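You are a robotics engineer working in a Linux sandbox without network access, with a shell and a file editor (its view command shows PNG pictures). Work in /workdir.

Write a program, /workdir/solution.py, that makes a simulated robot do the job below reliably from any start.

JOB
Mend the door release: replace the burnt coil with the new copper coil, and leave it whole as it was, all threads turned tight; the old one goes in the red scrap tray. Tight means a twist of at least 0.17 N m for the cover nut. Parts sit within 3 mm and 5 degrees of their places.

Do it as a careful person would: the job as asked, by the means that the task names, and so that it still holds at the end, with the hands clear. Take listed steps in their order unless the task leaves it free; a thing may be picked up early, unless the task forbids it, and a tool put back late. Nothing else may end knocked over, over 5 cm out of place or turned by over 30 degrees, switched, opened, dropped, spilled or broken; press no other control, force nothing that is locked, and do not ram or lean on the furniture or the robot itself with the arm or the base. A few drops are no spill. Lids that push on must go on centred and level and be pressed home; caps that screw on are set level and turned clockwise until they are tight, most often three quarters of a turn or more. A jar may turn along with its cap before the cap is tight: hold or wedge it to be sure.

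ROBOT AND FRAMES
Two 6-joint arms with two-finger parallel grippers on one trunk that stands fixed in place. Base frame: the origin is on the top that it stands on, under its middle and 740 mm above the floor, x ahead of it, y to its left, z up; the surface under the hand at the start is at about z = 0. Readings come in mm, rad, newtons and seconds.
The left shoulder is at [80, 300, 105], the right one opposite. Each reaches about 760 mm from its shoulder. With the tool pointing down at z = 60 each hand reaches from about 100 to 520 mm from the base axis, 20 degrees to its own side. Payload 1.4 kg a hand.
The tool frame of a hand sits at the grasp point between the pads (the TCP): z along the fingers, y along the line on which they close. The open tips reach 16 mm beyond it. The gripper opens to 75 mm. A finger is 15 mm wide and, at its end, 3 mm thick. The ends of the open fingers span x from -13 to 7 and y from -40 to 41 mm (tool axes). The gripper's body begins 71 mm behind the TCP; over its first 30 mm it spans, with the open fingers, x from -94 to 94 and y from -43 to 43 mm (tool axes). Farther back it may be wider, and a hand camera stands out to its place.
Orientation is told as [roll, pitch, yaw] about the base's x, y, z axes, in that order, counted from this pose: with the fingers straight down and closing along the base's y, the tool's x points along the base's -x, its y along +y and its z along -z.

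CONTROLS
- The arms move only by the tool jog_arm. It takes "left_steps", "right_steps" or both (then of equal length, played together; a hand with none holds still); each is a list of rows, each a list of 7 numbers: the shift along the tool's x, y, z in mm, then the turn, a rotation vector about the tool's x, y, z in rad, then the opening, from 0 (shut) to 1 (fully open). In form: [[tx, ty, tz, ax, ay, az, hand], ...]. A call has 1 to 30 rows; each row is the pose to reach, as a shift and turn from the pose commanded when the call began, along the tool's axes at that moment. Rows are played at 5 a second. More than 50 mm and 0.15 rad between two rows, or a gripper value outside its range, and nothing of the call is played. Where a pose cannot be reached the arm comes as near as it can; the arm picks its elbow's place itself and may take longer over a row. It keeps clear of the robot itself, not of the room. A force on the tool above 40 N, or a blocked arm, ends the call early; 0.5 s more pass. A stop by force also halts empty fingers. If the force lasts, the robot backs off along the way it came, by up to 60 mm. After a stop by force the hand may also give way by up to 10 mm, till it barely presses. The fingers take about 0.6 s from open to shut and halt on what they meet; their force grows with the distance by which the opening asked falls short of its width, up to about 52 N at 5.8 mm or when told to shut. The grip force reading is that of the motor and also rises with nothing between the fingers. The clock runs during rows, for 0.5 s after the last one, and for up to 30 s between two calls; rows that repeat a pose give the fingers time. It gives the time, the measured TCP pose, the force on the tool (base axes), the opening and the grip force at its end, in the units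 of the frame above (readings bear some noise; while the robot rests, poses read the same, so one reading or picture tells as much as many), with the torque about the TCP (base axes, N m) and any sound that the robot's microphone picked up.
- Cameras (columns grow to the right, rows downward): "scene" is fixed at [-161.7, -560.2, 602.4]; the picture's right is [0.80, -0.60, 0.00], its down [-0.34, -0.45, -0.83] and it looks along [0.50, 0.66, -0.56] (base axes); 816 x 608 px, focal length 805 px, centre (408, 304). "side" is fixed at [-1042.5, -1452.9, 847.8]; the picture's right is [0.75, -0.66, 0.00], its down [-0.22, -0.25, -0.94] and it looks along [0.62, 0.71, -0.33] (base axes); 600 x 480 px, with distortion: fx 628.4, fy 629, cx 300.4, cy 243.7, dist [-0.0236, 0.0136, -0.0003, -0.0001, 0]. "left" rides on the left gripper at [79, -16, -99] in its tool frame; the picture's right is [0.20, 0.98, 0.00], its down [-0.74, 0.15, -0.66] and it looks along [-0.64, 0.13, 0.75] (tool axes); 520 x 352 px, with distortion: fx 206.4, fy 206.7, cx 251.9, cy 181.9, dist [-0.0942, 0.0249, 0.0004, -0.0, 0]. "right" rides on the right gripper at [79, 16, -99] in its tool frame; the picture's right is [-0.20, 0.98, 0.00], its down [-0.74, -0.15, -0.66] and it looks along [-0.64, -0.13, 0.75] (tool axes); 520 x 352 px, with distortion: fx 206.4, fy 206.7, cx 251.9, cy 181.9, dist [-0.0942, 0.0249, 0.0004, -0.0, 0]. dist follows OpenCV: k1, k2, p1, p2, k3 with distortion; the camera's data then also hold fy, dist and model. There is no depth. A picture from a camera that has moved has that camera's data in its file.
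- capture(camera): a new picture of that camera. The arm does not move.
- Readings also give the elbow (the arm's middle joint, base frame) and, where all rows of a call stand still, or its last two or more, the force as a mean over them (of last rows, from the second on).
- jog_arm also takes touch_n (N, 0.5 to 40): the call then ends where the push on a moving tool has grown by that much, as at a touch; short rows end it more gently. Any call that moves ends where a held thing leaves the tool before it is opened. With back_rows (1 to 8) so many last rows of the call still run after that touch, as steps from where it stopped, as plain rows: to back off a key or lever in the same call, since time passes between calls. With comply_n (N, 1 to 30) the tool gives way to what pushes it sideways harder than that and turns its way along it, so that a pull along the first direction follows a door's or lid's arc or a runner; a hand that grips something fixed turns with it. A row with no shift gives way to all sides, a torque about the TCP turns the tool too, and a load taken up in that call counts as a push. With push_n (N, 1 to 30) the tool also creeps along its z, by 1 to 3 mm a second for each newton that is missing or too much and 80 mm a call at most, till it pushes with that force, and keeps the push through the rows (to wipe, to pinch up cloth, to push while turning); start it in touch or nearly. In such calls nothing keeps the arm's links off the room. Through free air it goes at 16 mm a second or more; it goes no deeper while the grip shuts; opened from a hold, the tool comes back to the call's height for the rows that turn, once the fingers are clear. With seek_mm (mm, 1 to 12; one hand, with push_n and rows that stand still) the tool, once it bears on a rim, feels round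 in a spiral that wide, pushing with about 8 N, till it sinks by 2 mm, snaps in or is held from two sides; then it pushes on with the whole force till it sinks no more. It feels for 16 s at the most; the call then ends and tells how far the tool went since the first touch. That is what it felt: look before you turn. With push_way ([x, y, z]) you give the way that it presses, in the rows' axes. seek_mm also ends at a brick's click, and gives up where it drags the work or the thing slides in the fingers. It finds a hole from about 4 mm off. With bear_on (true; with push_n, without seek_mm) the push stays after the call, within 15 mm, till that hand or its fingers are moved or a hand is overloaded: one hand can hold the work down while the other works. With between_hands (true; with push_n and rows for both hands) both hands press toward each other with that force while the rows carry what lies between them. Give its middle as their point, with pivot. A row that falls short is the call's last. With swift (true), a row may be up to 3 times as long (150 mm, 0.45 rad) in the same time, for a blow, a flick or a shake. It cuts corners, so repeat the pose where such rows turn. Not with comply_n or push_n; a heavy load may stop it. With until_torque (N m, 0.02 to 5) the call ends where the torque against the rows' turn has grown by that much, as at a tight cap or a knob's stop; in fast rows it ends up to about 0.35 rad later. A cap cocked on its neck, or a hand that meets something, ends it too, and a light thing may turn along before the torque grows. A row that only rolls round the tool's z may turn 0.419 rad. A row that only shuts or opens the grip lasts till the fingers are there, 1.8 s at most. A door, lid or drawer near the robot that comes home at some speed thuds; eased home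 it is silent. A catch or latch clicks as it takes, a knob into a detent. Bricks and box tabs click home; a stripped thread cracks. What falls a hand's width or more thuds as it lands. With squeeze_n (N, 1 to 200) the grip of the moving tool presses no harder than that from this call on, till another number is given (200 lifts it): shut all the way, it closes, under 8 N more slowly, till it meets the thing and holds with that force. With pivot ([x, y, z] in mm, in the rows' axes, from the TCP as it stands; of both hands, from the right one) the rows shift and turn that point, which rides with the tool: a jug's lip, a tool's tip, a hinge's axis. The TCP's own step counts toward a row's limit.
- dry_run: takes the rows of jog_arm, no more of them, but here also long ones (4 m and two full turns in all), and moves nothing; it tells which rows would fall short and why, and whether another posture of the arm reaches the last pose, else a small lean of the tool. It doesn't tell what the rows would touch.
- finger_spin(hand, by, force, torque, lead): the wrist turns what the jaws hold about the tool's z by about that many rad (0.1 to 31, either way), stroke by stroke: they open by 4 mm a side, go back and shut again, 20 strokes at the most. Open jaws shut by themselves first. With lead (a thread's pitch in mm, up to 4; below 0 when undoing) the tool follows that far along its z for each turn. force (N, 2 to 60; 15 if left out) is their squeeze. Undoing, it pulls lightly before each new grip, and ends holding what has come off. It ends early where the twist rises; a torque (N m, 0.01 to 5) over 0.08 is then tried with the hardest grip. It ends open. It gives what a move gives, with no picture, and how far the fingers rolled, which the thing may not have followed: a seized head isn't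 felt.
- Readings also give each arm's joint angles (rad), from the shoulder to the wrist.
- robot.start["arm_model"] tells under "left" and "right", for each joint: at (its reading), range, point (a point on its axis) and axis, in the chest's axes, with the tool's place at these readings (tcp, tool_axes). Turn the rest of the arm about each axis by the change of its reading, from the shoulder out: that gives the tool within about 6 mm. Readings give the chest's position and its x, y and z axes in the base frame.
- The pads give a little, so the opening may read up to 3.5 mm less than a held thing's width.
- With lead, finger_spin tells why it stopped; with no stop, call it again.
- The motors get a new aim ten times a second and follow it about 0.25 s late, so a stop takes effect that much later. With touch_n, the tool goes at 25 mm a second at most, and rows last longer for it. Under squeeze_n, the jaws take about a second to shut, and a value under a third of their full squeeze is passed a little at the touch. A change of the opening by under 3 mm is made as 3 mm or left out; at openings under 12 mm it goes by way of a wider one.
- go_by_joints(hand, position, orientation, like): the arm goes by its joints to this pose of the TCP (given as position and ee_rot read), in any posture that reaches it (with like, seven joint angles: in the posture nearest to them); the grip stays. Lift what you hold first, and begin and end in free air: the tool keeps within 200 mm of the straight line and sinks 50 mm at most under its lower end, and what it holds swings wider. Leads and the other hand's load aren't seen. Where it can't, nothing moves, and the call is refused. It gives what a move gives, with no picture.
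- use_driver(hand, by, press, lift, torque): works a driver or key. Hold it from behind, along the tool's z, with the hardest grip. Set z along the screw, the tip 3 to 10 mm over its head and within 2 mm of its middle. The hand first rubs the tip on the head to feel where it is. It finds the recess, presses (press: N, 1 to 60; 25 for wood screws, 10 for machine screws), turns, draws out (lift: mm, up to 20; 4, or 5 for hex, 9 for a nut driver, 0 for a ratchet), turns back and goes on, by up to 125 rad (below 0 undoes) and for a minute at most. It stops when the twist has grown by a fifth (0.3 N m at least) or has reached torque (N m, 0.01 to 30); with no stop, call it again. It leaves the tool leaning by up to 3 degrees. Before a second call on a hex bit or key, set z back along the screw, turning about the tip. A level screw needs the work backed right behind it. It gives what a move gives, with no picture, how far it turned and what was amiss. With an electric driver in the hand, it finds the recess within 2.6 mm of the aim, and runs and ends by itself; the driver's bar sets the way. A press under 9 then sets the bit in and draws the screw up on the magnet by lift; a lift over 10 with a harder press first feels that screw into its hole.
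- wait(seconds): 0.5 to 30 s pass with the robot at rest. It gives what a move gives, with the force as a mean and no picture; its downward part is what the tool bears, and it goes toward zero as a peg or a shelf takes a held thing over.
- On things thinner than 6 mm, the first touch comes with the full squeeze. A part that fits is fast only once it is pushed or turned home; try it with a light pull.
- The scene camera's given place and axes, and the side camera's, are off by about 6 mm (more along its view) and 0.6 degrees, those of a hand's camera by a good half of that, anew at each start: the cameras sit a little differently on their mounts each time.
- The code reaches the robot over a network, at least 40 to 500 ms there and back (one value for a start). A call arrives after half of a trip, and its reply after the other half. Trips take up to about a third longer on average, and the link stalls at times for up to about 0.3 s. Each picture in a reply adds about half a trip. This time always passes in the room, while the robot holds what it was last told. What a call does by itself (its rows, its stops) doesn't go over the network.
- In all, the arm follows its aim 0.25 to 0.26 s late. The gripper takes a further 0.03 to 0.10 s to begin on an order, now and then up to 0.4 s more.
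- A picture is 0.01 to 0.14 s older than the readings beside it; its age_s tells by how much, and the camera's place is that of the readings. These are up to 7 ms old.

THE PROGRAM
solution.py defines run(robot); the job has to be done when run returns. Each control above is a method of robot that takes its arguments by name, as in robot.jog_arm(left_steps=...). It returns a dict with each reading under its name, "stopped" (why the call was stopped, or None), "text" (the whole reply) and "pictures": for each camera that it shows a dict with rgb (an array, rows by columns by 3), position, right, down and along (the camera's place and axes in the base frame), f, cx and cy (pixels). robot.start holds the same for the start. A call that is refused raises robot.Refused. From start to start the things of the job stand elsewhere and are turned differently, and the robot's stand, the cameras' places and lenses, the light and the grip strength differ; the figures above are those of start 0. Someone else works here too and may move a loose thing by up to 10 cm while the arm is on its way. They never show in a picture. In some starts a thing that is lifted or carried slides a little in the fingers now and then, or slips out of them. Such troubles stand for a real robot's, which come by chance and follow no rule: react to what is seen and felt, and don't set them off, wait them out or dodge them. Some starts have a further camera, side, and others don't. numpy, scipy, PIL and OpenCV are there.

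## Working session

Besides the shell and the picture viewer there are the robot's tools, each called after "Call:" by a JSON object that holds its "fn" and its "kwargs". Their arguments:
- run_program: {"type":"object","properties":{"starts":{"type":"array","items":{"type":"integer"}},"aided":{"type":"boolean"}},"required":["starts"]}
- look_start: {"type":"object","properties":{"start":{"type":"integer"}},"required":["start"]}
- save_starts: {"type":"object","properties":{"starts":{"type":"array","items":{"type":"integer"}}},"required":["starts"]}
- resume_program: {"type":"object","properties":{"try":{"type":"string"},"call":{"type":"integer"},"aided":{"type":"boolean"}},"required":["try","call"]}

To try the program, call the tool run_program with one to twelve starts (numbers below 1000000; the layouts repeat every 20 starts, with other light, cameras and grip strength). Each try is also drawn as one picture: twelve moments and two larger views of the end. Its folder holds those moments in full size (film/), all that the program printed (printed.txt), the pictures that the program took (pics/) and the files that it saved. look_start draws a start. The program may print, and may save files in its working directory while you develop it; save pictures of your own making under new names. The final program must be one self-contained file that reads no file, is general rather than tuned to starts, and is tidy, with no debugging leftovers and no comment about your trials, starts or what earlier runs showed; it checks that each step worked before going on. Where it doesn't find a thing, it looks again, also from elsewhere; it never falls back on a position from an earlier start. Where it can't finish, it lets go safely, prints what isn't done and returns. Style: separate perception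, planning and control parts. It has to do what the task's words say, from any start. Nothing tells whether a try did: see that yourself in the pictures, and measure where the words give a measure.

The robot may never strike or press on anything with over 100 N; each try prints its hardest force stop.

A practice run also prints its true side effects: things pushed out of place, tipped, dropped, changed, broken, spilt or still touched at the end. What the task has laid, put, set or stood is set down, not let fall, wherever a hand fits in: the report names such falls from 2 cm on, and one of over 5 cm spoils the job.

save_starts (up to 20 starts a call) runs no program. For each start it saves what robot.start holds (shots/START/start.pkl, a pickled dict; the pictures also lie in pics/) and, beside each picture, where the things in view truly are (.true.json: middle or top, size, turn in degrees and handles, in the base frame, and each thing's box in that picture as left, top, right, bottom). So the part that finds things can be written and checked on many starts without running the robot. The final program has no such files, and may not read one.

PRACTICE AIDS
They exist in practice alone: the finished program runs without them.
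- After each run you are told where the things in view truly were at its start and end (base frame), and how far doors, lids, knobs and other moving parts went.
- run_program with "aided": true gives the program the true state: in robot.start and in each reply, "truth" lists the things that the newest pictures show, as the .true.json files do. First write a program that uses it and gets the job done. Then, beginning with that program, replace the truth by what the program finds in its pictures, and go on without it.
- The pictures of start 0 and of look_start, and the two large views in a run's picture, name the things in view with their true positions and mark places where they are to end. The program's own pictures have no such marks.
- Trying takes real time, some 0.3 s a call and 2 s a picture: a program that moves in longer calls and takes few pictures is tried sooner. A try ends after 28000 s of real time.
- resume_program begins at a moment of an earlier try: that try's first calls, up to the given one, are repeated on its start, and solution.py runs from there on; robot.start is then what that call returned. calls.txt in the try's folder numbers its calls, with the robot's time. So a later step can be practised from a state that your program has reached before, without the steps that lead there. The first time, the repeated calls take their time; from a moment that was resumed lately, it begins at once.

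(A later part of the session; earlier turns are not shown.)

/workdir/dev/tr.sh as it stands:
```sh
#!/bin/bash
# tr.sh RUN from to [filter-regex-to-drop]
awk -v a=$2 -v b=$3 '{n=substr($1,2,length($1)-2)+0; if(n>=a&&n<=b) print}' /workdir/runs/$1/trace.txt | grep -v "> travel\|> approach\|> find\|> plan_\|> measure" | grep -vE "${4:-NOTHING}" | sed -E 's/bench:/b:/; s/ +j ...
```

Call:
{"fn": "run_program", "kwargs": {"starts": [236,227,301,302,304,305,309,310,312,313,317,318], "aided": true}}

```text
start 236: the program ran to its end; ended at 1175 s after 372 calls; force stops 0; side effects: none; picture: runs/037_start236/film.png
truly, at the start (base frame, mm): copper coil middle [445.0, 121.0, 22.0], turned -168.0 degrees; release cover middle [335.0, 10.0, 41.0], turned -90.0 degrees; cover nut middle [335.0, 42.0, 70.0], turned -90.0 degrees; cover nut middle [335.0, -22.0, 70.0], turned -90.0 degrees; red scrap tray top [355.0, -265.0, 12.0], turned -90.0 degrees; red scrap tray middle [355.0, -265.0, 22.0], turned -90.0 degrees; yellow duster middle [617.0, -422.0, 21.0], its own corners [[702.0, -378.0, 1.0], [663.0, -466.0, 1.0], [667.0, -451.0, 3.0], [561.0, -332.0, 1.0]], 22% lying open; orange t-shirt middle [617.0, 433.0, 44.0], its own corners (two of the hem, then the upper outer ends) [[523.0, 425.0, 4.0], [627.0, 452.0, 2.0], [536.0, 304.0, 12.0], [548.0, 492.0, 1.0]], the middle of its top edge [727.0, 401.0, 4.0], 12% lying open; release body middle [335.0, -20.0, 40.0], turned -90.0 degrees; repair board middle [355.0, 0.0, 8.0], turned -90.0 degrees; release leaflet middle [618.0, -12.0, 133.0], turned -94.0 degrees; brown postal box lid middle [555.0, -415.0, -193.0], turned to 0.0 degrees (shut 90.0, open 0.0); brown postal box right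 lid wing middle [558.0, -520.0, -193.0], turned to 0.0 degrees (shut 90.0, open 0.0)
truly, at the end (base frame, mm): copper coil middle [335.0, 10.0, 34.0], turned 89.0 degrees; coil retainer middle [334.0, 11.0, 53.0], turned -91.0 degrees; release cover middle [326.0, 57.0, 52.0], turned -91.0 degrees; cover nut middle [335.0, 116.0, 16.0], turned 64.0 degrees; cover nut middle [256.0, 113.0, 16.0], turned 96.0 degrees; burnt coil middle [356.0, -265.0, 26.0], turned -180.0 degrees; red scrap tray top [355.0, -265.0, 12.0], turned -90.0 degrees; red scrap tray middle [355.0, -265.0, 22.0], turned -90.0 degrees; release body middle [335.0, -20.0, 40.0], turned -90.0 degrees; repair board middle [355.0, 0.0, 8.0], turned -90.0 degrees; yellow duster middle [617.0, -422.0, 21.0], its own corners [[702.0, -378.0, 1.0], [663.0, -466.0, 1.0], [667.0, -451.0, 3.0], [561.0, -332.0, 1.0]], 22% lying open; orange t-shirt middle [617.0, 433.0, 44.0], its own corners (two of the hem, then the upper outer ends) [[523.0, 425.0, 4.0], [627.0, 452.0, 2.0], [536.0, 304.0, 12.0], [548.0, 492.0, 1.0]], the middle of its top edge [727.0, 401.0, 4.0], 12% lying open
truly, parts that move: brown postal box lid turns from 90 (shut) to 0 (open) degrees: 0 at the start, 0 to 0 on the way, 0 at the end; brown postal box right lid wing turns from 90 (shut) to 0 (open) degrees: 0 at the start, 0 to 0 on the way, 0 at the end
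Trying again: the cover nut slipped out of the right hand.
Trying again: the cover slipped out of the left hand.
STOPPED at step 11 fit the cover the cover is nowhere to be seen
FAILED calls 372 looks 105 t 1174.8 real 3373

start 227: the program ran to its end; ended at 1756 s after 619 calls; force stops 0; side effects: none; picture: runs/037_start227/film.png
truly, at the start (base frame, mm): copper coil middle [264.0, 230.0, 22.0], turned -136.0 degrees; release cover middle [285.0, -40.0, 41.0], turned -90.0 degrees; cover nut middle [285.0, -8.0, 70.0], turned -90.0 degrees; cover nut middle [285.0, -72.0, 70.0], turned -90.0 degrees; red scrap tray top [305.0, -315.0, 12.0], turned -90.0 degrees; red scrap tray middle [305.0, -315.0, 22.0], turned -90.0 degrees; orange t-shirt middle [567.0, 383.0, 44.0], its own corners (two of the hem, then the upper outer ends) [[473.0, 375.0, 4.0], [577.0, 402.0, 2.0], [486.0, 254.0, 12.0], [498.0, 442.0, 1.0]], the middle of its top edge [677.0, 351.0, 4.0], 12% lying open; release body middle [285.0, -70.0, 40.0], turned -90.0 degrees; yellow duster middle [567.0, -472.0, 21.0], its own corners [[652.0, -428.0, 1.0], [613.0, -516.0, 1.0], [617.0, -501.0, 3.0], [511.0, -382.0, 1.0]], 22% lying open; repair board middle [305.0, -50.0, 8.0], turned -90.0 degrees; release leaflet middle [577.0, -14.0, 133.0], turned -90.0 degrees
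truly, at the end (base frame, mm): copper coil middle [284.0, -41.0, 34.0], turned 90.0 degrees; release cover middle [285.0, -40.0, 41.0], turned -90.0 degrees; cover nut middle [285.0, -8.0, 70.0], turned 8.0 degrees; cover nut middle [285.0, -72.0, 70.0], turned 57.0 degrees; burnt coil middle [305.0, -315.0, 26.0], turned -180.0 degrees; red scrap tray top [305.0, -315.0, 12.0], turned -90.0 degrees; red scrap tray middle [305.0, -315.0, 22.0], turned -90.0 degrees; release body middle [285.0, -70.0, 40.0], turned -90.0 degrees; repair board middle [305.0, -50.0, 8.0], turned -90.0 degrees; orange t-shirt middle [567.0, 383.0, 44.0], its own corners (two of the hem, then the upper outer ends) [[473.0, 375.0, 4.0], [577.0, 402.0, 2.0], [486.0, 254.0, 12.0], [498.0, 442.0, 1.0]], the middle of its top edge [677.0, 351.0, 4.0], 12% lying open; yellow duster middle [567.0, -472.0, 21.0], its own corners [[652.0, -428.0, 1.0], [613.0, -516.0, 1.0], [617.0, -501.0, 3.0], [511.0, -382.0, 1.0]], 22% lying open; release leaflet middle [577.0, -14.0, 133.0], turned -90.0 degrees
Trying again: the cover nut slipped out of the right hand.
Trying again: the cover nut slipped out of the right hand.
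Trying again: the cover slipped out of the left hand.
OK calls 619 looks 165 t 1755.8 real 3411

start 301: the program ran to its end; ended at 2282 s after 905 calls; force stops 0; side effects: none; picture: runs/037_start301/film.png
truly, at the start (base frame, mm): copper coil middle [306.0, 328.0, 22.0], turned 24.0 degrees; release cover middle [235.0, 60.0, 41.0], turned -90.0 degrees; cover nut middle [235.0, 92.0, 70.0], turned -90.0 degrees; cover nut middle [235.0, 28.0, 70.0], turned -90.0 degrees; red scrap tray top [255.0, -215.0, 12.0], turned -90.0 degrees; yellow duster middle [517.0, -372.0, 21.0], its own corners [[602.0, -328.0, 1.0], [563.0, -416.0, 1.0], [567.0, -401.0, 3.0], [461.0, -282.0, 1.0]], 22% lying open; red scrap tray middle [255.0, -215.0, 22.0], turned -90.0 degrees; release leaflet middle [502.0, 103.0, 133.0], turned -90.0 degrees; orange t-shirt middle [517.0, 483.0, 44.0], its own corners (two of the hem, then the upper outer ends) [[423.0, 475.0, 4.0], [527.0, 502.0, 2.0], [436.0, 354.0, 12.0], [448.0, 542.0, 1.0]], the middle of its top edge [627.0, 451.0, 4.0], 12% lying open; repair board middle [255.0, 50.0, 8.0], turned -90.0 degrees; release body middle [235.0, 30.0, 40.0], turned -90.0 degrees
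truly, at the end (base frame, mm): copper coil middle [236.0, 60.0, 34.0], turned 90.0 degrees; release cover middle [236.0, 60.0, 41.0], turned -91.0 degrees; cover nut middle [235.0, 92.0, 70.0], turned 112.0 degrees; cover nut middle [235.0, 28.0, 70.0], turned 158.0 degrees; burnt coil middle [254.0, -215.0, 26.0], turned -180.0 degrees; red scrap tray top [255.0, -215.0, 12.0], turned -90.0 degrees; red scrap tray middle [255.0, -215.0, 22.0], turned -90.0 degrees; yellow duster middle [517.0, -372.0, 21.0], its own corners [[602.0, -328.0, 1.0], [563.0, -416.0, 1.0], [567.0, -401.0, 3.0], [461.0, -282.0, 1.0]], 22% lying open; repair board middle [255.0, 50.0, 8.0], turned -90.0 degrees; orange t-shirt middle [517.0, 483.0, 44.0], its own corners (two of the hem, then the upper outer ends) [[423.0, 475.0, 4.0], [527.0, 502.0, 2.0], [436.0, 354.0, 12.0], [448.0, 542.0, 1.0]], the middle of its top edge [627.0, 451.0, 4.0], 12% lying open; release leaflet middle [502.0, 103.0, 133.0], turned -90.0 degrees; release body middle [235.0, 30.0, 40.0], turned -90.0 degrees
Trying again: the cover nut slipped out of the left hand.
Trying again: the cover nut slipped out of the left hand.
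Trying again: the burnt coil slipped out of the right hand.
Trying again: the new coil slipped out of the left hand.
Trying again: the retainer bar slipped out of the left hand.
Trying again: the cover nut is not where it was.
Trying again: the left arm fell short of a pose.
Trying again: the cover nut is not where it was.
Trying again: the nut has not caught its thread.
Trying again: the cover nut does not go in.
OK calls 905 looks 270 t 2281.6 real 4026

start 302: the program ran to its end; ended at 2678 s after 818 calls; force stops 0; side effects: release thumb0 is still touched; picture: runs/037_start302/film.png
truly, at the start (base frame, mm): copper coil middle [276.0, 381.0, 22.0], turned 120.0 degrees; release cover middle [235.0, 110.0, 41.0], turned -90.0 degrees; cover nut middle [235.0, 142.0, 70.0], turned -90.0 degrees; cover nut middle [235.0, 78.0, 70.0], turned -90.0 degrees; red scrap tray top [255.0, -165.0, 12.0], turned -90.0 degrees; yellow duster middle [517.0, -322.0, 21.0], its own corners [[602.0, -278.0, 1.0], [563.0, -366.0, 1.0], [567.0, -351.0, 3.0], [461.0, -232.0, 1.0]], 22% lying open; red scrap tray middle [255.0, -165.0, 22.0], turned -90.0 degrees; release leaflet middle [525.0, 67.0, 133.0], turned -88.0 degrees; repair board middle [255.0, 100.0, 8.0], turned -90.0 degrees; orange t-shirt middle [517.0, 533.0, 44.0], its own corners (two of the hem, then the upper outer ends) [[423.0, 525.0, 4.0], [527.0, 552.0, 2.0], [436.0, 404.0, 12.0], [448.0, 592.0, 1.0]], the middle of its top edge [627.0, 501.0, 4.0], 12% lying open; release body middle [235.0, 80.0, 40.0], turned -90.0 degrees
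truly, at the end (base frame, mm): copper coil middle [235.0, 111.0, 34.0], turned 90.0 degrees; release cover middle [234.0, 111.0, 41.0], turned -90.0 degrees; cover nut middle [152.0, 167.0, 29.0], turned -93.0 degrees; cover nut middle [317.0, 82.0, 16.0], turned 124.0 degrees; burnt coil middle [254.0, -166.0, 26.0], turned -179.0 degrees; red scrap tray top [255.0, -165.0, 12.0], turned -90.0 degrees; repair board middle [255.0, 100.0, 8.0], turned -90.0 degrees; release body middle [235.0, 81.0, 40.0], turned -90.0 degrees; red scrap tray middle [255.0, -165.0, 22.0], turned -90.0 degrees; yellow duster middle [517.0, -322.0, 21.0], its own corners [[602.0, -278.0, 1.0], [563.0, -366.0, 1.0], [567.0, -351.0, 3.0], [461.0, -232.0, 1.0]], 22% lying open; release leaflet middle [525.0, 67.0, 133.0], turned -88.0 degrees
Trying again: the cover nut slipped out of the left hand.
Trying again: the burnt coil slipped out of the left hand.
Trying again: the retainer bar slipped out of the left hand.
Trying again: the cover slipped out of the left hand.
Trying again: the left hand does not make out the bench.
Trying again: the cover is not where it was.
Trying again: the left arm fell short of a pose.
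Trying again: the left arm fell short of a pose.
Trying again: the cover had to be drawn clear.
Trying again: the left arm fell short of a pose.
Trying again: the cover had to be drawn clear.
Trying again: the left arm fell short of a pose.
Trying again: the cover had to be drawn clear.
Trying again: the left arm fell short of a pose.
Trying again: the left arm fell short of a pose.
Trying again: the cover nut slipped out of the left hand.
Trying again: the left arm fell short of a pose.
Trying again: the left arm fell short of a pose.
Trying again: the left arm fell short of a pose.
Trying again: the left arm fell short of a pose.
Trying again: the left arm fell short of a pose.
Trying again: the left arm fell short of a pose.
Trying again: the left arm fell short of a pose.
Trying again: the left arm fell short of a pose.
Trying again: the left arm fell short of a pose.
Trying again: the left arm fell short of a pose.
Trying again: the left arm fell short of a pose.
Trying again: the left arm fell short of a pose.
Trying again: the left arm fell short of a pose.
Trying again: the left arm fell short of a pose.
Trying again: the left arm fell short of a pose.
Trying again: the left arm fell short of a pose.
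Trying again: the left arm fell short of a pose.
Trying again: the left arm fell short of a pose.
Trying again: the left arm fell short of a pose.
STOPPED at step 12 screw a cover nut on tight it went wrong too often
While withdrawing: the left arm fell short of a pose.
While withdrawing: the left arm fell short of a pose.
While withdrawing: the left arm fell short of a pose.
FAILED calls 814 looks 241 t 2678.4 real 5992

start 304: the program ran to its end; ended at 1615 s after 650 calls; force stops 0; side effects: none; picture: runs/037_start304/film.png
truly, at the start (base frame, mm): copper coil middle [402.0, 213.0, 22.0], turned 16.0 degrees; release cover middle [285.0, 60.0, 41.0], turned -90.0 degrees; cover nut middle [285.0, 92.0, 70.0], turned -90.0 degrees; cover nut middle [285.0, 28.0, 70.0], turned -90.0 degrees; red scrap tray top [305.0, -215.0, 12.0], turned -90.0 degrees; red scrap tray middle [305.0, -215.0, 22.0], turned -90.0 degrees; yellow duster middle [567.0, -372.0, 21.0], its own corners [[652.0, -328.0, 1.0], [613.0, -416.0, 1.0], [617.0, -401.0, 3.0], [511.0, -282.0, 1.0]], 22% lying open; release leaflet middle [560.0, 101.0, 133.0], turned -89.0 degrees; orange t-shirt middle [567.0, 483.0, 44.0], its own corners (two of the hem, then the upper outer ends) [[473.0, 475.0, 4.0], [577.0, 502.0, 2.0], [486.0, 354.0, 12.0], [498.0, 542.0, 1.0]], the middle of its top edge [677.0, 451.0, 4.0], 12% lying open; repair board middle [305.0, 50.0, 8.0], turned -90.0 degrees; release body middle [285.0, 30.0, 40.0], turned -90.0 degrees
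truly, at the end (base frame, mm): copper coil middle [284.0, 61.0, 34.0], turned -90.0 degrees; release cover middle [284.0, 60.0, 41.0], turned -90.0 degrees; cover nut middle [285.0, 93.0, 70.0], turned 80.0 degrees; cover nut middle [285.0, 29.0, 70.0], turned 40.0 degrees; burnt coil middle [303.0, -215.0, 26.0], turned -180.0 degrees; red scrap tray top [305.0, -215.0, 12.0], turned -90.0 degrees; red scrap tray middle [305.0, -215.0, 22.0], turned -90.0 degrees; repair board middle [305.0, 50.0, 8.0], turned -90.0 degrees; yellow duster middle [567.0, -372.0, 21.0], its own corners [[652.0, -328.0, 1.0], [613.0, -416.0, 1.0], [617.0, -401.0, 3.0], [511.0, -282.0, 1.0]], 22% lying open; release body middle [285.0, 31.0, 40.0], turned -90.0 degrees; orange t-shirt middle [567.0, 483.0, 44.0], its own corners (two of the hem, then the upper outer ends) [[473.0, 475.0, 4.0], [577.0, 502.0, 2.0], [486.0, 354.0, 12.0], [498.0, 542.0, 1.0]], the middle of its top edge [677.0, 451.0, 4.0], 12% lying open; release leaflet middle [560.0, 101.0, 133.0], turned -89.0 degrees
Trying again: the cover nut slipped out of the left hand.
Trying again: the retainer bar slipped out of the left hand.
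Trying again: the cover nut slipped out of the left hand.
OK calls 650 looks 177 t 1614.7 real 2586

start 305: the program ran to its end; ended at 1949 s after 590 calls; force stops 0; side effects: none; picture: runs/037_start305/film.png
truly, at the start (base frame, mm): copper coil middle [452.0, 192.0, 22.0], turned -179.0 degrees; release cover middle [335.0, 10.0, 41.0], turned -90.0 degrees; cover nut middle [335.0, 42.0, 70.0], turned -90.0 degrees; cover nut middle [335.0, -22.0, 70.0], turned -90.0 degrees; red scrap tray top [355.0, -265.0, 12.0], turned -90.0 degrees; red scrap tray middle [355.0, -265.0, 22.0], turned -90.0 degrees; orange t-shirt middle [617.0, 433.0, 44.0], its own corners (two of the hem, then the upper outer ends) [[523.0, 425.0, 4.0], [627.0, 452.0, 2.0], [536.0, 304.0, 12.0], [548.0, 492.0, 1.0]], the middle of its top edge [727.0, 401.0, 4.0], 12% lying open; yellow duster middle [617.0, -422.0, 21.0], its own corners [[702.0, -378.0, 1.0], [663.0, -466.0, 1.0], [667.0, -451.0, 3.0], [561.0, -332.0, 1.0]], 22% lying open; release body middle [335.0, -20.0, 40.0], turned -90.0 degrees; repair board middle [355.0, 0.0, 8.0], turned -90.0 degrees; release leaflet middle [626.0, 48.0, 133.0], turned -88.0 degrees; controller kit board middle [570.0, 155.0, -186.0], turned -90.0 degrees
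truly, at the end (base frame, mm): copper coil middle [356.0, 84.0, 37.0], turned 86.0 degrees; coil retainer middle [355.0, 84.0, 56.0], turned -94.0 degrees; release cover middle [355.0, 84.0, 44.0], turned -96.0 degrees; cover nut middle [367.0, 189.0, 9.0], turned 34.0 degrees; cover nut middle [435.0, 52.0, 19.0], turned 29.0 degrees; burnt coil middle [345.0, -216.0, 27.0], turned 170.0 degrees; red scrap tray top [354.0, -188.0, 13.0], turned -94.0 degrees; red scrap tray middle [354.0, -188.0, 23.0], turned -94.0 degrees; repair board middle [374.0, 74.0, 11.0], turned -94.0 degrees; release body middle [353.0, 55.0, 43.0], turned -94.0 degrees; orange t-shirt middle [617.0, 433.0, 44.0], its own corners (two of the hem, then the upper outer ends) [[524.0, 423.0, 2.0], [627.0, 452.0, 2.0], [537.0, 303.0, 12.0], [548.0, 492.0, 1.0]], the middle of its top edge [727.0, 401.0, 4.0], 12% lying open; yellow duster middle [617.0, -422.0, 21.0], its own corners [[702.0, -378.0, 1.0], [663.0, -466.0, 1.0], [667.0, -451.0, 3.0], [561.0, -332.0, 1.0]], 22% lying open; release leaflet middle [630.0, 47.0, 133.0], turned -89.0 degrees
Trying again: the cover nut slipped out of the left hand.
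Trying again: the retainer bar slipped out of the left hand.
Trying again: the cover nut is not where it was.
Trying again: the right hand does not make out the bench.
Trying again: the left hand does not make out the bench.
Trying again: the left hand does not make out the bench.
Trying again: the cover nut is not where it was.
Trying again: the left hand does not make out the bench.
Trying again: the left hand does not make out the bench.
Trying again: the left hand does not make out the bench.
Trying again: the left hand does not make out the bench.
Trying again: the cover nut is not where it was.
Trying again: the right hand does not make out the bench.
STOPPED at step 12 screw a cover nut on tight the cover nut is nowhere to be seen
FAILED calls 590 looks 203 t 1948.3 real 4959

start 309: the program ran to its end; ended at 2128 s after 752 calls; force stops 0; side effects: none; picture: runs/037_start309/film.png
truly, at the start (base frame, mm): copper coil middle [443.0, 231.0, 22.0], turned -23.0 degrees; release cover middle [335.0, -40.0, 41.0], turned -90.0 degrees; cover nut middle [335.0, -8.0, 70.0], turned -90.0 degrees; cover nut middle [335.0, -72.0, 70.0], turned -90.0 degrees; red scrap tray top [355.0, -315.0, 12.0], turned -90.0 degrees; red scrap tray middle [355.0, -315.0, 22.0], turned -90.0 degrees; release body middle [335.0, -70.0, 40.0], turned -90.0 degrees; orange t-shirt middle [617.0, 383.0, 44.0], its own corners (two of the hem, then the upper outer ends) [[523.0, 375.0, 4.0], [627.0, 402.0, 2.0], [536.0, 254.0, 12.0], [548.0, 442.0, 1.0]], the middle of its top edge [727.0, 351.0, 4.0], 12% lying open; repair board middle [355.0, -50.0, 8.0], turned -90.0 degrees; yellow duster middle [617.0, -472.0, 21.0], its own corners [[702.0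, -428.0, 1.0], [663.0, -516.0, 1.0], [667.0, -501.0, 3.0], [561.0, -382.0, 1.0]], 22% lying open; release leaflet middle [620.0, -62.0, 133.0], turned -92.0 degrees
truly, at the end (base frame, mm): copper coil middle [335.0, -40.0, 34.0], turned -90.0 degrees; release cover middle [336.0, -40.0, 41.0], turned -90.0 degrees; cover nut middle [335.0, -8.0, 70.0], turned -16.0 degrees; cover nut middle [335.0, -72.0, 70.0], turned -98.0 degrees; burnt coil middle [354.0, -316.0, 26.0], turned -179.0 degrees; red scrap tray top [355.0, -315.0, 12.0], turned -90.0 degrees; red scrap tray middle [355.0, -315.0, 22.0], turned -90.0 degrees; release body middle [335.0, -70.0, 40.0], turned -90.0 degrees; repair board middle [355.0, -50.0, 8.0], turned -90.0 degrees; orange t-shirt middle [617.0, 383.0, 44.0], its own corners (two of the hem, then the upper outer ends) [[523.0, 375.0, 4.0], [627.0, 402.0, 2.0], [536.0, 254.0, 12.0], [548.0, 442.0, 1.0]], the middle of its top edge [727.0, 351.0, 4.0], 12% lying open; yellow duster middle [617.0, -472.0, 21.0], its own corners [[702.0, -428.0, 1.0], [663.0, -516.0, 1.0], [667.0, -501.0, 3.0], [561.0, -382.0, 1.0]], 22% lying open; release leaflet middle [620.0, -62.0, 133.0], turned -92.0 degrees
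Trying again: the cover slipped out of the right hand.
Trying again: the retainer bar slipped out of the right hand.
Trying again: the retainer bar slipped out of the right hand.
Trying again: the cover slipped out of the right hand.
Trying again: the cover has slid in the fingers.
Trying again: the cover nut slipped out of the right hand.
OK calls 752 looks 216 t 2127.8 real 4594

start 310: the program ran to its end; ended at 2144 s after 627 calls; force stops 0; side effects: none; picture: runs/037_start310/film.png
truly, at the start (base frame, mm): copper coil middle [447.0, 262.0, 22.0], turned -38.0 degrees; release cover middle [335.0, 110.0, 41.0], turned -90.0 degrees; cover nut middle [335.0, 142.0, 70.0], turned -90.0 degrees; cover nut middle [335.0, 78.0, 70.0], turned -90.0 degrees; red scrap tray top [355.0, -165.0, 12.0], turned -90.0 degrees; red scrap tray middle [355.0, -165.0, 22.0], turned -90.0 degrees; repair board middle [355.0, 100.0, 8.0], turned -90.0 degrees; yellow duster middle [617.0, -322.0, 21.0], its own corners [[702.0, -278.0, 1.0], [663.0, -366.0, 1.0], [667.0, -351.0, 3.0], [561.0, -232.0, 1.0]], 22% lying open; release body middle [335.0, 80.0, 40.0], turned -90.0 degrees; release leaflet middle [619.0, 60.0, 133.0], turned -91.0 degrees; orange t-shirt middle [617.0, 533.0, 44.0], its own corners (two of the hem, then the upper outer ends) [[523.0, 525.0, 4.0], [627.0, 552.0, 2.0], [536.0, 404.0, 12.0], [548.0, 592.0, 1.0]], the middle of its top edge [727.0, 501.0, 4.0], 12% lying open
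truly, at the end (base frame, mm): copper coil middle [336.0, 111.0, 34.0], turned 90.0 degrees; coil retainer middle [337.0, 111.0, 53.0], turned -90.0 degrees; release cover middle [323.0, 167.0, 52.0], turned -26.0 degrees; cover nut middle [332.0, 234.0, 16.0], turned 70.0 degrees; cover nut middle [420.0, 83.0, 16.0], turned 93.0 degrees; burnt coil middle [353.0, -165.0, 26.0], turned -180.0 degrees; red scrap tray top [355.0, -165.0, 12.0], turned -90.0 degrees; red scrap tray middle [355.0, -165.0, 22.0], turned -90.0 degrees; repair board middle [355.0, 100.0, 8.0], turned -90.0 degrees; release body middle [336.0, 81.0, 40.0], turned -90.0 degrees; yellow duster middle [617.0, -322.0, 21.0], its own corners [[702.0, -278.0, 1.0], [663.0, -366.0, 1.0], [667.0, -351.0, 3.0], [561.0, -232.0, 1.0]], 22% lying open; orange t-shirt middle [617.0, 533.0, 44.0], its own corners (two of the hem, then the upper outer ends) [[523.0, 525.0, 4.0], [627.0, 552.0, 2.0], [536.0, 404.0, 12.0], [548.0, 592.0, 1.0]], the middle of its top edge [727.0, 501.0, 4.0], 12% lying open; release leaflet middle [619.0, 60.0, 133.0], turned -91.0 degrees
Trying again: the cover slipped out of the left hand.
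Trying again: the retainer bar slipped out of the left hand.
Trying again: the burnt coil slipped out of the left hand.
Trying again: the retainer bar is not where it was.
Trying again: the new coil slipped out of the left hand.
Trying again: the jaws do not have the new coil squarely.
Trying again: the new coil is not where it was.
Trying again: the jaws do not have the new coil squarely.
Trying again: the new coil is not where it was.
Trying again: injected.
Trying again: the left hand does not make out the bench.
Trying again: the cover is not where it was.
Trying again: the cover nut is not where it was.
STOPPED at step 11 fit the cover the cover is nowhere to be seen
FAILED calls 627 looks 202 t 2144.1 real 5130

start 312: the program ran to its end; ended at 1810 s after 638 calls; force stops 0; side effects: none; picture: runs/037_start312/film.png
truly, at the start (base frame, mm): copper coil middle [258.0, 182.0, 22.0], turned -66.0 degrees; release cover middle [235.0, -90.0, 41.0], turned -90.0 degrees; cover nut middle [235.0, -58.0, 70.0], turned -90.0 degrees; cover nut middle [235.0, -122.0, 70.0], turned -90.0 degrees; red scrap tray top [255.0, -365.0, 12.0], turned -90.0 degrees; orange t-shirt middle [516.0, 333.0, 43.0], its own corners (two of the hem, then the upper outer ends) [[423.0, 325.0, 3.0], [527.0, 352.0, 2.0], [437.0, 204.0, 12.0], [448.0, 392.0, 1.0]], the middle of its top edge [627.0, 301.0, 4.0], 12% lying open; red scrap tray middle [255.0, -365.0, 22.0], turned -90.0 degrees; release leaflet middle [523.0, -86.0, 133.0], turned -89.0 degrees; release body middle [235.0, -120.0, 40.0], turned -90.0 degrees; repair board middle [255.0, -100.0, 8.0], turned -90.0 degrees; yellow duster middle [517.0, -522.0, 21.0], its own corners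 [[602.0, -478.0, 1.0], [563.0, -566.0, 1.0], [567.0, -551.0, 3.0], [461.0, -432.0, 1.0]], 22% lying open
truly, at the end (base frame, mm): copper coil middle [235.0, -91.0, 34.0], turned -90.0 degrees; release cover middle [236.0, -90.0, 41.0], turned -91.0 degrees; cover nut middle [235.0, -58.0, 70.0], turned 137.0 degrees; cover nut middle [235.0, -122.0, 70.0], turned 99.0 degrees; burnt coil middle [255.0, -366.0, 26.0], turned -180.0 degrees; red scrap tray top [255.0, -365.0, 12.0], turned -90.0 degrees; red scrap tray middle [255.0, -365.0, 22.0], turned -90.0 degrees; release body middle [235.0, -120.0, 40.0], turned -90.0 degrees; orange t-shirt middle [516.0, 333.0, 43.0], its own corners (two of the hem, then the upper outer ends) [[423.0, 325.0, 3.0], [527.0, 352.0, 2.0], [437.0, 204.0, 12.0], [448.0, 392.0, 1.0]], the middle of its top edge [627.0, 301.0, 4.0], 12% lying open; repair board middle [255.0, -100.0, 8.0], turned -90.0 degrees; yellow duster middle [517.0, -522.0, 21.0], its own corners [[602.0, -478.0, 1.0], [563.0, -566.0, 1.0], [567.0, -551.0, 3.0], [461.0, -432.0, 1.0]], 22% lying open; release leaflet middle [523.0, -86.0, 133.0], turned -89.0 degrees
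Trying again: the retainer bar slipped out of the right hand.
Trying again: the burnt coil slipped out of the right hand.
Trying again: the cover slipped out of the right hand.
Trying again: the cover nut slipped out of the left hand.
OK calls 638 looks 172 t 1809.7 real 4115

start 313: the program ran to its end; ended at 1244 s after 488 calls; force stops 0; side effects: release body is still touched; picture: runs/037_start313/film.png
truly, at the start (base frame, mm): copper coil middle [452.0, -12.0, 22.0], turned 99.0 degrees; release cover middle [335.0, -90.0, 41.0], turned -90.0 degrees; cover nut middle [335.0, -58.0, 70.0], turned -90.0 degrees; cover nut middle [335.0, -122.0, 70.0], turned -90.0 degrees; red scrap tray top [355.0, -365.0, 12.0], turned -90.0 degrees; red scrap tray middle [355.0, -365.0, 22.0], turned -90.0 degrees; release body middle [335.0, -120.0, 40.0], turned -90.0 degrees; repair board middle [355.0, -100.0, 8.0], turned -90.0 degrees; orange t-shirt middle [617.0, 333.0, 44.0], its own corners (two of the hem, then the upper outer ends) [[523.0, 325.0, 4.0], [627.0, 352.0, 2.0], [536.0, 204.0, 12.0], [548.0, 392.0, 1.0]], the middle of its top edge [727.0, 301.0, 4.0], 12% lying open; release leaflet middle [629.0, -100.0, 133.0], turned -90.0 degrees; yellow duster middle [617.0, -522.0, 21.0], its own corners [[702.0, -478.0, 1.0], [663.0, -566.0, 1.0], [667.0, -551.0, 3.0], [561.0, -432.0, 1.0]], 22% lying open
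truly, at the end (base frame, mm): copper coil middle [336.0, -91.0, 34.0], turned -90.0 degrees; coil retainer middle [336.0, -91.0, 53.0], turned -90.0 degrees; release cover middle [428.0, -166.0, 29.0], turned -85.0 degrees; cover nut middle [301.0, 11.0, 16.0], turned 38.0 degrees; cover nut middle [462.0, -117.0, 16.0], turned 66.0 degrees; burnt coil middle [354.0, -367.0, 26.0], turned -180.0 degrees; red scrap tray top [355.0, -365.0, 12.0], turned -90.0 degrees; release body middle [336.0, -121.0, 40.0], turned -90.0 degrees; repair board middle [355.0, -100.0, 8.0], turned -90.0 degrees; red scrap tray middle [355.0, -365.0, 22.0], turned -90.0 degrees; release leaflet middle [629.0, -100.0, 133.0], turned -90.0 degrees; yellow duster middle [617.0, -522.0, 21.0], its own corners [[702.0, -478.0, 1.0], [663.0, -566.0, 1.0], [667.0, -551.0, 3.0], [561.0, -432.0, 1.0]], 22% lying open
Trying again: the cover nut slipped out of the right hand.
Trying again: injected.
Trying again: the cover is not where it was.
Trying again: the new coil slipped out of the right hand.
Trying again: the retainer bar is not where it was.
Trying again: the cover is not where it was.
Trying again: the left arm fell short of a pose.
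Trying again: the left arm fell short of a pose.
Trying again: the left arm fell short of a pose.
Trying again: the left arm fell short of a pose.
Trying again: the left arm fell short of a pose.
Trying again: the left arm fell short of a pose.
Trying again: the left arm fell short of a pose.
Trying again: the left arm fell short of a pose.
Trying again: the left arm fell short of a pose.
Trying again: the left arm fell short of a pose.
Trying again: the left arm fell short of a pose.
Trying again: the left arm fell short of a pose.
Trying again: the left arm fell short of a pose.
Trying again: the left arm fell short of a pose.
Trying again: the left arm fell short of a pose.
Trying again: the left arm fell short of a pose.
Trying again: the left arm fell short of a pose.
Trying again: the left arm fell short of a pose.
Trying again: the left arm fell short of a pose.
STOPPED at step 11 fit the cover it went wrong too often
While withdrawing: the left arm fell short of a pose.
While withdrawing: the left arm fell short of a pose.
While withdrawing: the left arm fell short of a pose.
FAILED calls 445 looks 124 t 1244.1 real 3063

start 317: the program ran to its end; ended at 1989 s after 677 calls; force stops 0; side effects: none; picture: runs/037_start317/film.png
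truly, at the start (base frame, mm): copper coil middle [377.0, 386.0, 22.0], turned 54.0 degrees; release cover middle [335.0, 60.0, 41.0], turned -90.0 degrees; cover nut middle [335.0, 92.0, 70.0], turned -90.0 degrees; cover nut middle [335.0, 28.0, 70.0], turned -90.0 degrees; red scrap tray top [355.0, -215.0, 12.0], turned -90.0 degrees; red scrap tray middle [355.0, -215.0, 22.0], turned -90.0 degrees; yellow duster middle [617.0, -372.0, 21.0], its own corners [[702.0, -328.0, 1.0], [663.0, -416.0, 1.0], [667.0, -401.0, 3.0], [561.0, -282.0, 1.0]], 22% lying open; repair board middle [355.0, 50.0, 8.0], turned -90.0 degrees; orange t-shirt middle [617.0, 483.0, 44.0], its own corners (two of the hem, then the upper outer ends) [[523.0, 475.0, 4.0], [627.0, 502.0, 2.0], [536.0, 354.0, 12.0], [548.0, 542.0, 1.0]], the middle of its top edge [727.0, 451.0, 4.0], 12% lying open; release leaflet middle [625.0, 82.0, 133.0], turned -92.0 degrees; release body middle [335.0, 30.0, 40.0], turned -90.0 degrees
truly, at the end (base frame, mm): copper coil middle [334.0, 60.0, 34.0], turned -90.0 degrees; release cover middle [335.0, 62.0, 41.0], turned -90.0 degrees; cover nut middle [335.0, 92.0, 70.0], turned 34.0 degrees; cover nut middle [335.0, 28.0, 70.0], turned -82.0 degrees; burnt coil middle [357.0, -214.0, 26.0], turned -180.0 degrees; red scrap tray top [355.0, -215.0, 12.0], turned -90.0 degrees; red scrap tray middle [355.0, -215.0, 22.0], turned -90.0 degrees; repair board middle [355.0, 50.0, 8.0], turned -90.0 degrees; release body middle [335.0, 30.0, 40.0], turned -90.0 degrees; yellow duster middle [617.0, -372.0, 21.0], its own corners [[702.0, -328.0, 1.0], [663.0, -416.0, 1.0], [667.0, -401.0, 3.0], [561.0, -282.0, 1.0]], 22% lying open; orange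 t-shirt middle [617.0, 483.0, 44.0], its own corners (two of the hem, then the upper outer ends) [[523.0, 475.0, 4.0], [627.0, 502.0, 2.0], [536.0, 354.0, 12.0], [548.0, 542.0, 1.0]], the middle of its top edge [727.0, 451.0, 4.0], 12% lying open; release leaflet middle [625.0, 82.0, 133.0], turned -92.0 degrees
Trying again: the burnt coil slipped out of the right hand.
Trying again: the burnt coil is not where it was.
Trying again: the burnt coil slipped out of the right hand.
Trying again: the retainer bar is not where it was.
Trying again: the retainer bar slipped out of the left hand.
Trying again: the retainer bar had to be drawn clear.
OK calls 677 looks 182 t 1988.4 real 3490

start 318: the program ran to its end; ended at 2024 s after 724 calls; force stops 0; side effects: none; picture: runs/037_start318/film.png
truly, at the start (base frame, mm): copper coil middle [253.0, 291.0, 22.0], turned -177.0 degrees; release cover middle [285.0, 60.0, 41.0], turned -90.0 degrees; cover nut middle [285.0, 92.0, 70.0], turned -90.0 degrees; cover nut middle [285.0, 28.0, 70.0], turned -90.0 degrees; red scrap tray top [305.0, -215.0, 12.0], turned -90.0 degrees; red scrap tray middle [305.0, -215.0, 22.0], turned -90.0 degrees; yellow duster middle [567.0, -372.0, 21.0], its own corners [[652.0, -328.0, 1.0], [613.0, -416.0, 1.0], [617.0, -401.0, 3.0], [511.0, -282.0, 1.0]], 22% lying open; orange t-shirt middle [567.0, 483.0, 44.0], its own corners (two of the hem, then the upper outer ends) [[473.0, 475.0, 4.0], [577.0, 502.0, 2.0], [486.0, 354.0, 12.0], [498.0, 542.0, 1.0]], the middle of its top edge [677.0, 451.0, 4.0], 12% lying open; release leaflet middle [575.0, 73.0, 133.0], turned -92.0 degrees; repair board middle [305.0, 50.0, 8.0], turned -90.0 degrees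; release body middle [285.0, 30.0, 40.0], turned -90.0 degrees
truly, at the end (base frame, mm): copper coil middle [285.0, 60.0, 34.0], turned -90.0 degrees; release cover middle [284.0, 60.0, 41.0], turned -90.0 degrees; cover nut middle [285.0, 92.0, 70.0], turned 71.0 degrees; cover nut middle [285.0, 28.0, 70.0], turned -62.0 degrees; burnt coil middle [304.0, -215.0, 26.0], turned -180.0 degrees; red scrap tray top [305.0, -215.0, 12.0], turned -90.0 degrees; red scrap tray middle [305.0, -215.0, 22.0], turned -90.0 degrees; repair board middle [305.0, 50.0, 8.0], turned -90.0 degrees; yellow duster middle [567.0, -372.0, 21.0], its own corners [[652.0, -328.0, 1.0], [613.0, -416.0, 1.0], [617.0, -401.0, 3.0], [511.0, -282.0, 1.0]], 22% lying open; release body middle [285.0, 30.0, 40.0], turned -90.0 degrees; orange t-shirt middle [567.0, 483.0, 44.0], its own corners (two of the hem, then the upper outer ends) [[473.0, 475.0, 4.0], [577.0, 502.0, 2.0], [486.0, 354.0, 12.0], [498.0, 542.0, 1.0]], the middle of its top edge [677.0, 451.0, 4.0], 12% lying open; release leaflet middle [575.0, 73.0, 133.0], turned -92.0 degrees
Trying again: the burnt coil slipped out of the right hand.
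Trying again: the burnt coil slipped out of the left hand.
Trying again: the new coil slipped out of the left hand.
Trying again: the cover nut slipped out of the left hand.
Trying again: the cover nut slipped out of the left hand.
OK calls 724 looks 203 t 2023.6 real 3548
```

```bash
cd /workdir; ls; wc -l solution.py dev/core.py src/*; cat solution.py | head -20
```

```text
build.sh
dev
pics
runs
shots
solution.py
src
start0
     4 solution.py
  2089 dev/core.py
   124 src/1_geometry.py
   344 src/2_things.py
   574 src/3_perception.py
   376 src/4_planning.py
   188 src/5_control.py
   483 src/6_job.py
  4182 total
import sys; sys.path.insert(0,'/workdir/dev')
import wrap
def run(robot):
    wrap.run(robot,near=0.45)
```

```bash
cd /workdir; cat dev/inc.sh; cat dev/ts.sh; cat dev/t59.py; ls dev | head -150
```

```text
#!/bin/bash
# inc.sh RUNPREFIX : list incidents
for r in /workdir/runs/$1*; do echo "== $(basename $r): $(grep CHECKPOINT $r/trace.txt | awk '{printf "%s@%s ",$4,$6}')"; grep -E "RAISED|LOOK FAILED|REFUSED|Traceback" $r/trace.txt | awk '{if($1!=p)print; p=$1}' | cut -c1-110; done
#!/bin/bash
F="run \(|> settle|> press|< measure|< .*RAISED.*XXXX|> recover|(left|right) [0-9]+  w [0-9.]+ F.*Mz -?[0-9.]+ $"; S='s/ (nutA|nutB|cover|bar|tray|coil|burnt):[0-9.]+\/[0-9]+( |$)/ /g; s/ (nutA|nutB|cover|bar|tray|coil|burnt):[0-9.]+\/[0-9]+( |$)/ /g; s/jump \([^)]*\)//'
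W=400 /workdir/dev/tr.sh $1 $2 $3 "$F|${4:-NOTHING}" | sed -E "$S" | cut -c1-${C:-190}
import sys,glob,pickle; import numpy as np
sys.path.insert(0,'/workdir/dev'); import wrap,core
r=sys.argv[1]; lo,hi=int(sys.argv[2]),int(sys.argv[3]); last=None
for f in sorted(glob.glob(f'runs/{r}/look_*.pkl')):
    n=int(f[-8:-4])
    if lo<=n<=hi:
        s=pickle.load(open(f,'rb')); o=s['origin']
        row=[(t['name'][:12],tuple((np.array(t['centre'])-o).astype(int).tolist()),t['yaw'],t['tilt']) for t in s['truth'] if t['name'] in ('cover nut','repair board')]
        H=s['eye'].hand(s['q'])
        if row!=last: print(n,'hand',H[:3,3].round(),row)
        last=row
D.pkl
D2.pkl
D3.pkl
F.pkl
__pycache__
a.png
armdev.py
b.png
ba.py
c.png
core.py
core024.py
core026.py
core027.py
core029.py
core031.py
core032.py
core034.py
dev2.py
dims.pkl
dims.py
dry.pkl
ed.py
ends.py
inc.sh
ins.py
kin.py
kin1.pkl
loc.py
mk.py
model.py
mont.py
pp.py
prs.py
raw.py
reach.py
sheet.py
sheet0.png
sheet1.png
show.py
solution_keep.py
solution_near.py
solution_torque.py
solution_wrap.py
src_024
src_026
src_027
src_029
src_031
src_034
t1.py
t10.py
t11.py
t12.py
t13.py
t14.py
t15.py
t16.py
t2.py
t3.py
t30.py
t4.py
t40.py
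t41.py
t42.py
t43.py
t44.py
t45.py
t46.py
t5.py
t50.py
t51.py
t52.py
t53.py
t54.py
t55.py
t56.py
t57.py
t58.py
t59.py
t6.py
t60.py
t61.py
t7.py
t70.py
t71.py
t8.py
t9.py
tr.sh
trk.py
ts.sh
tt.py
vis.py
wrap.py
```

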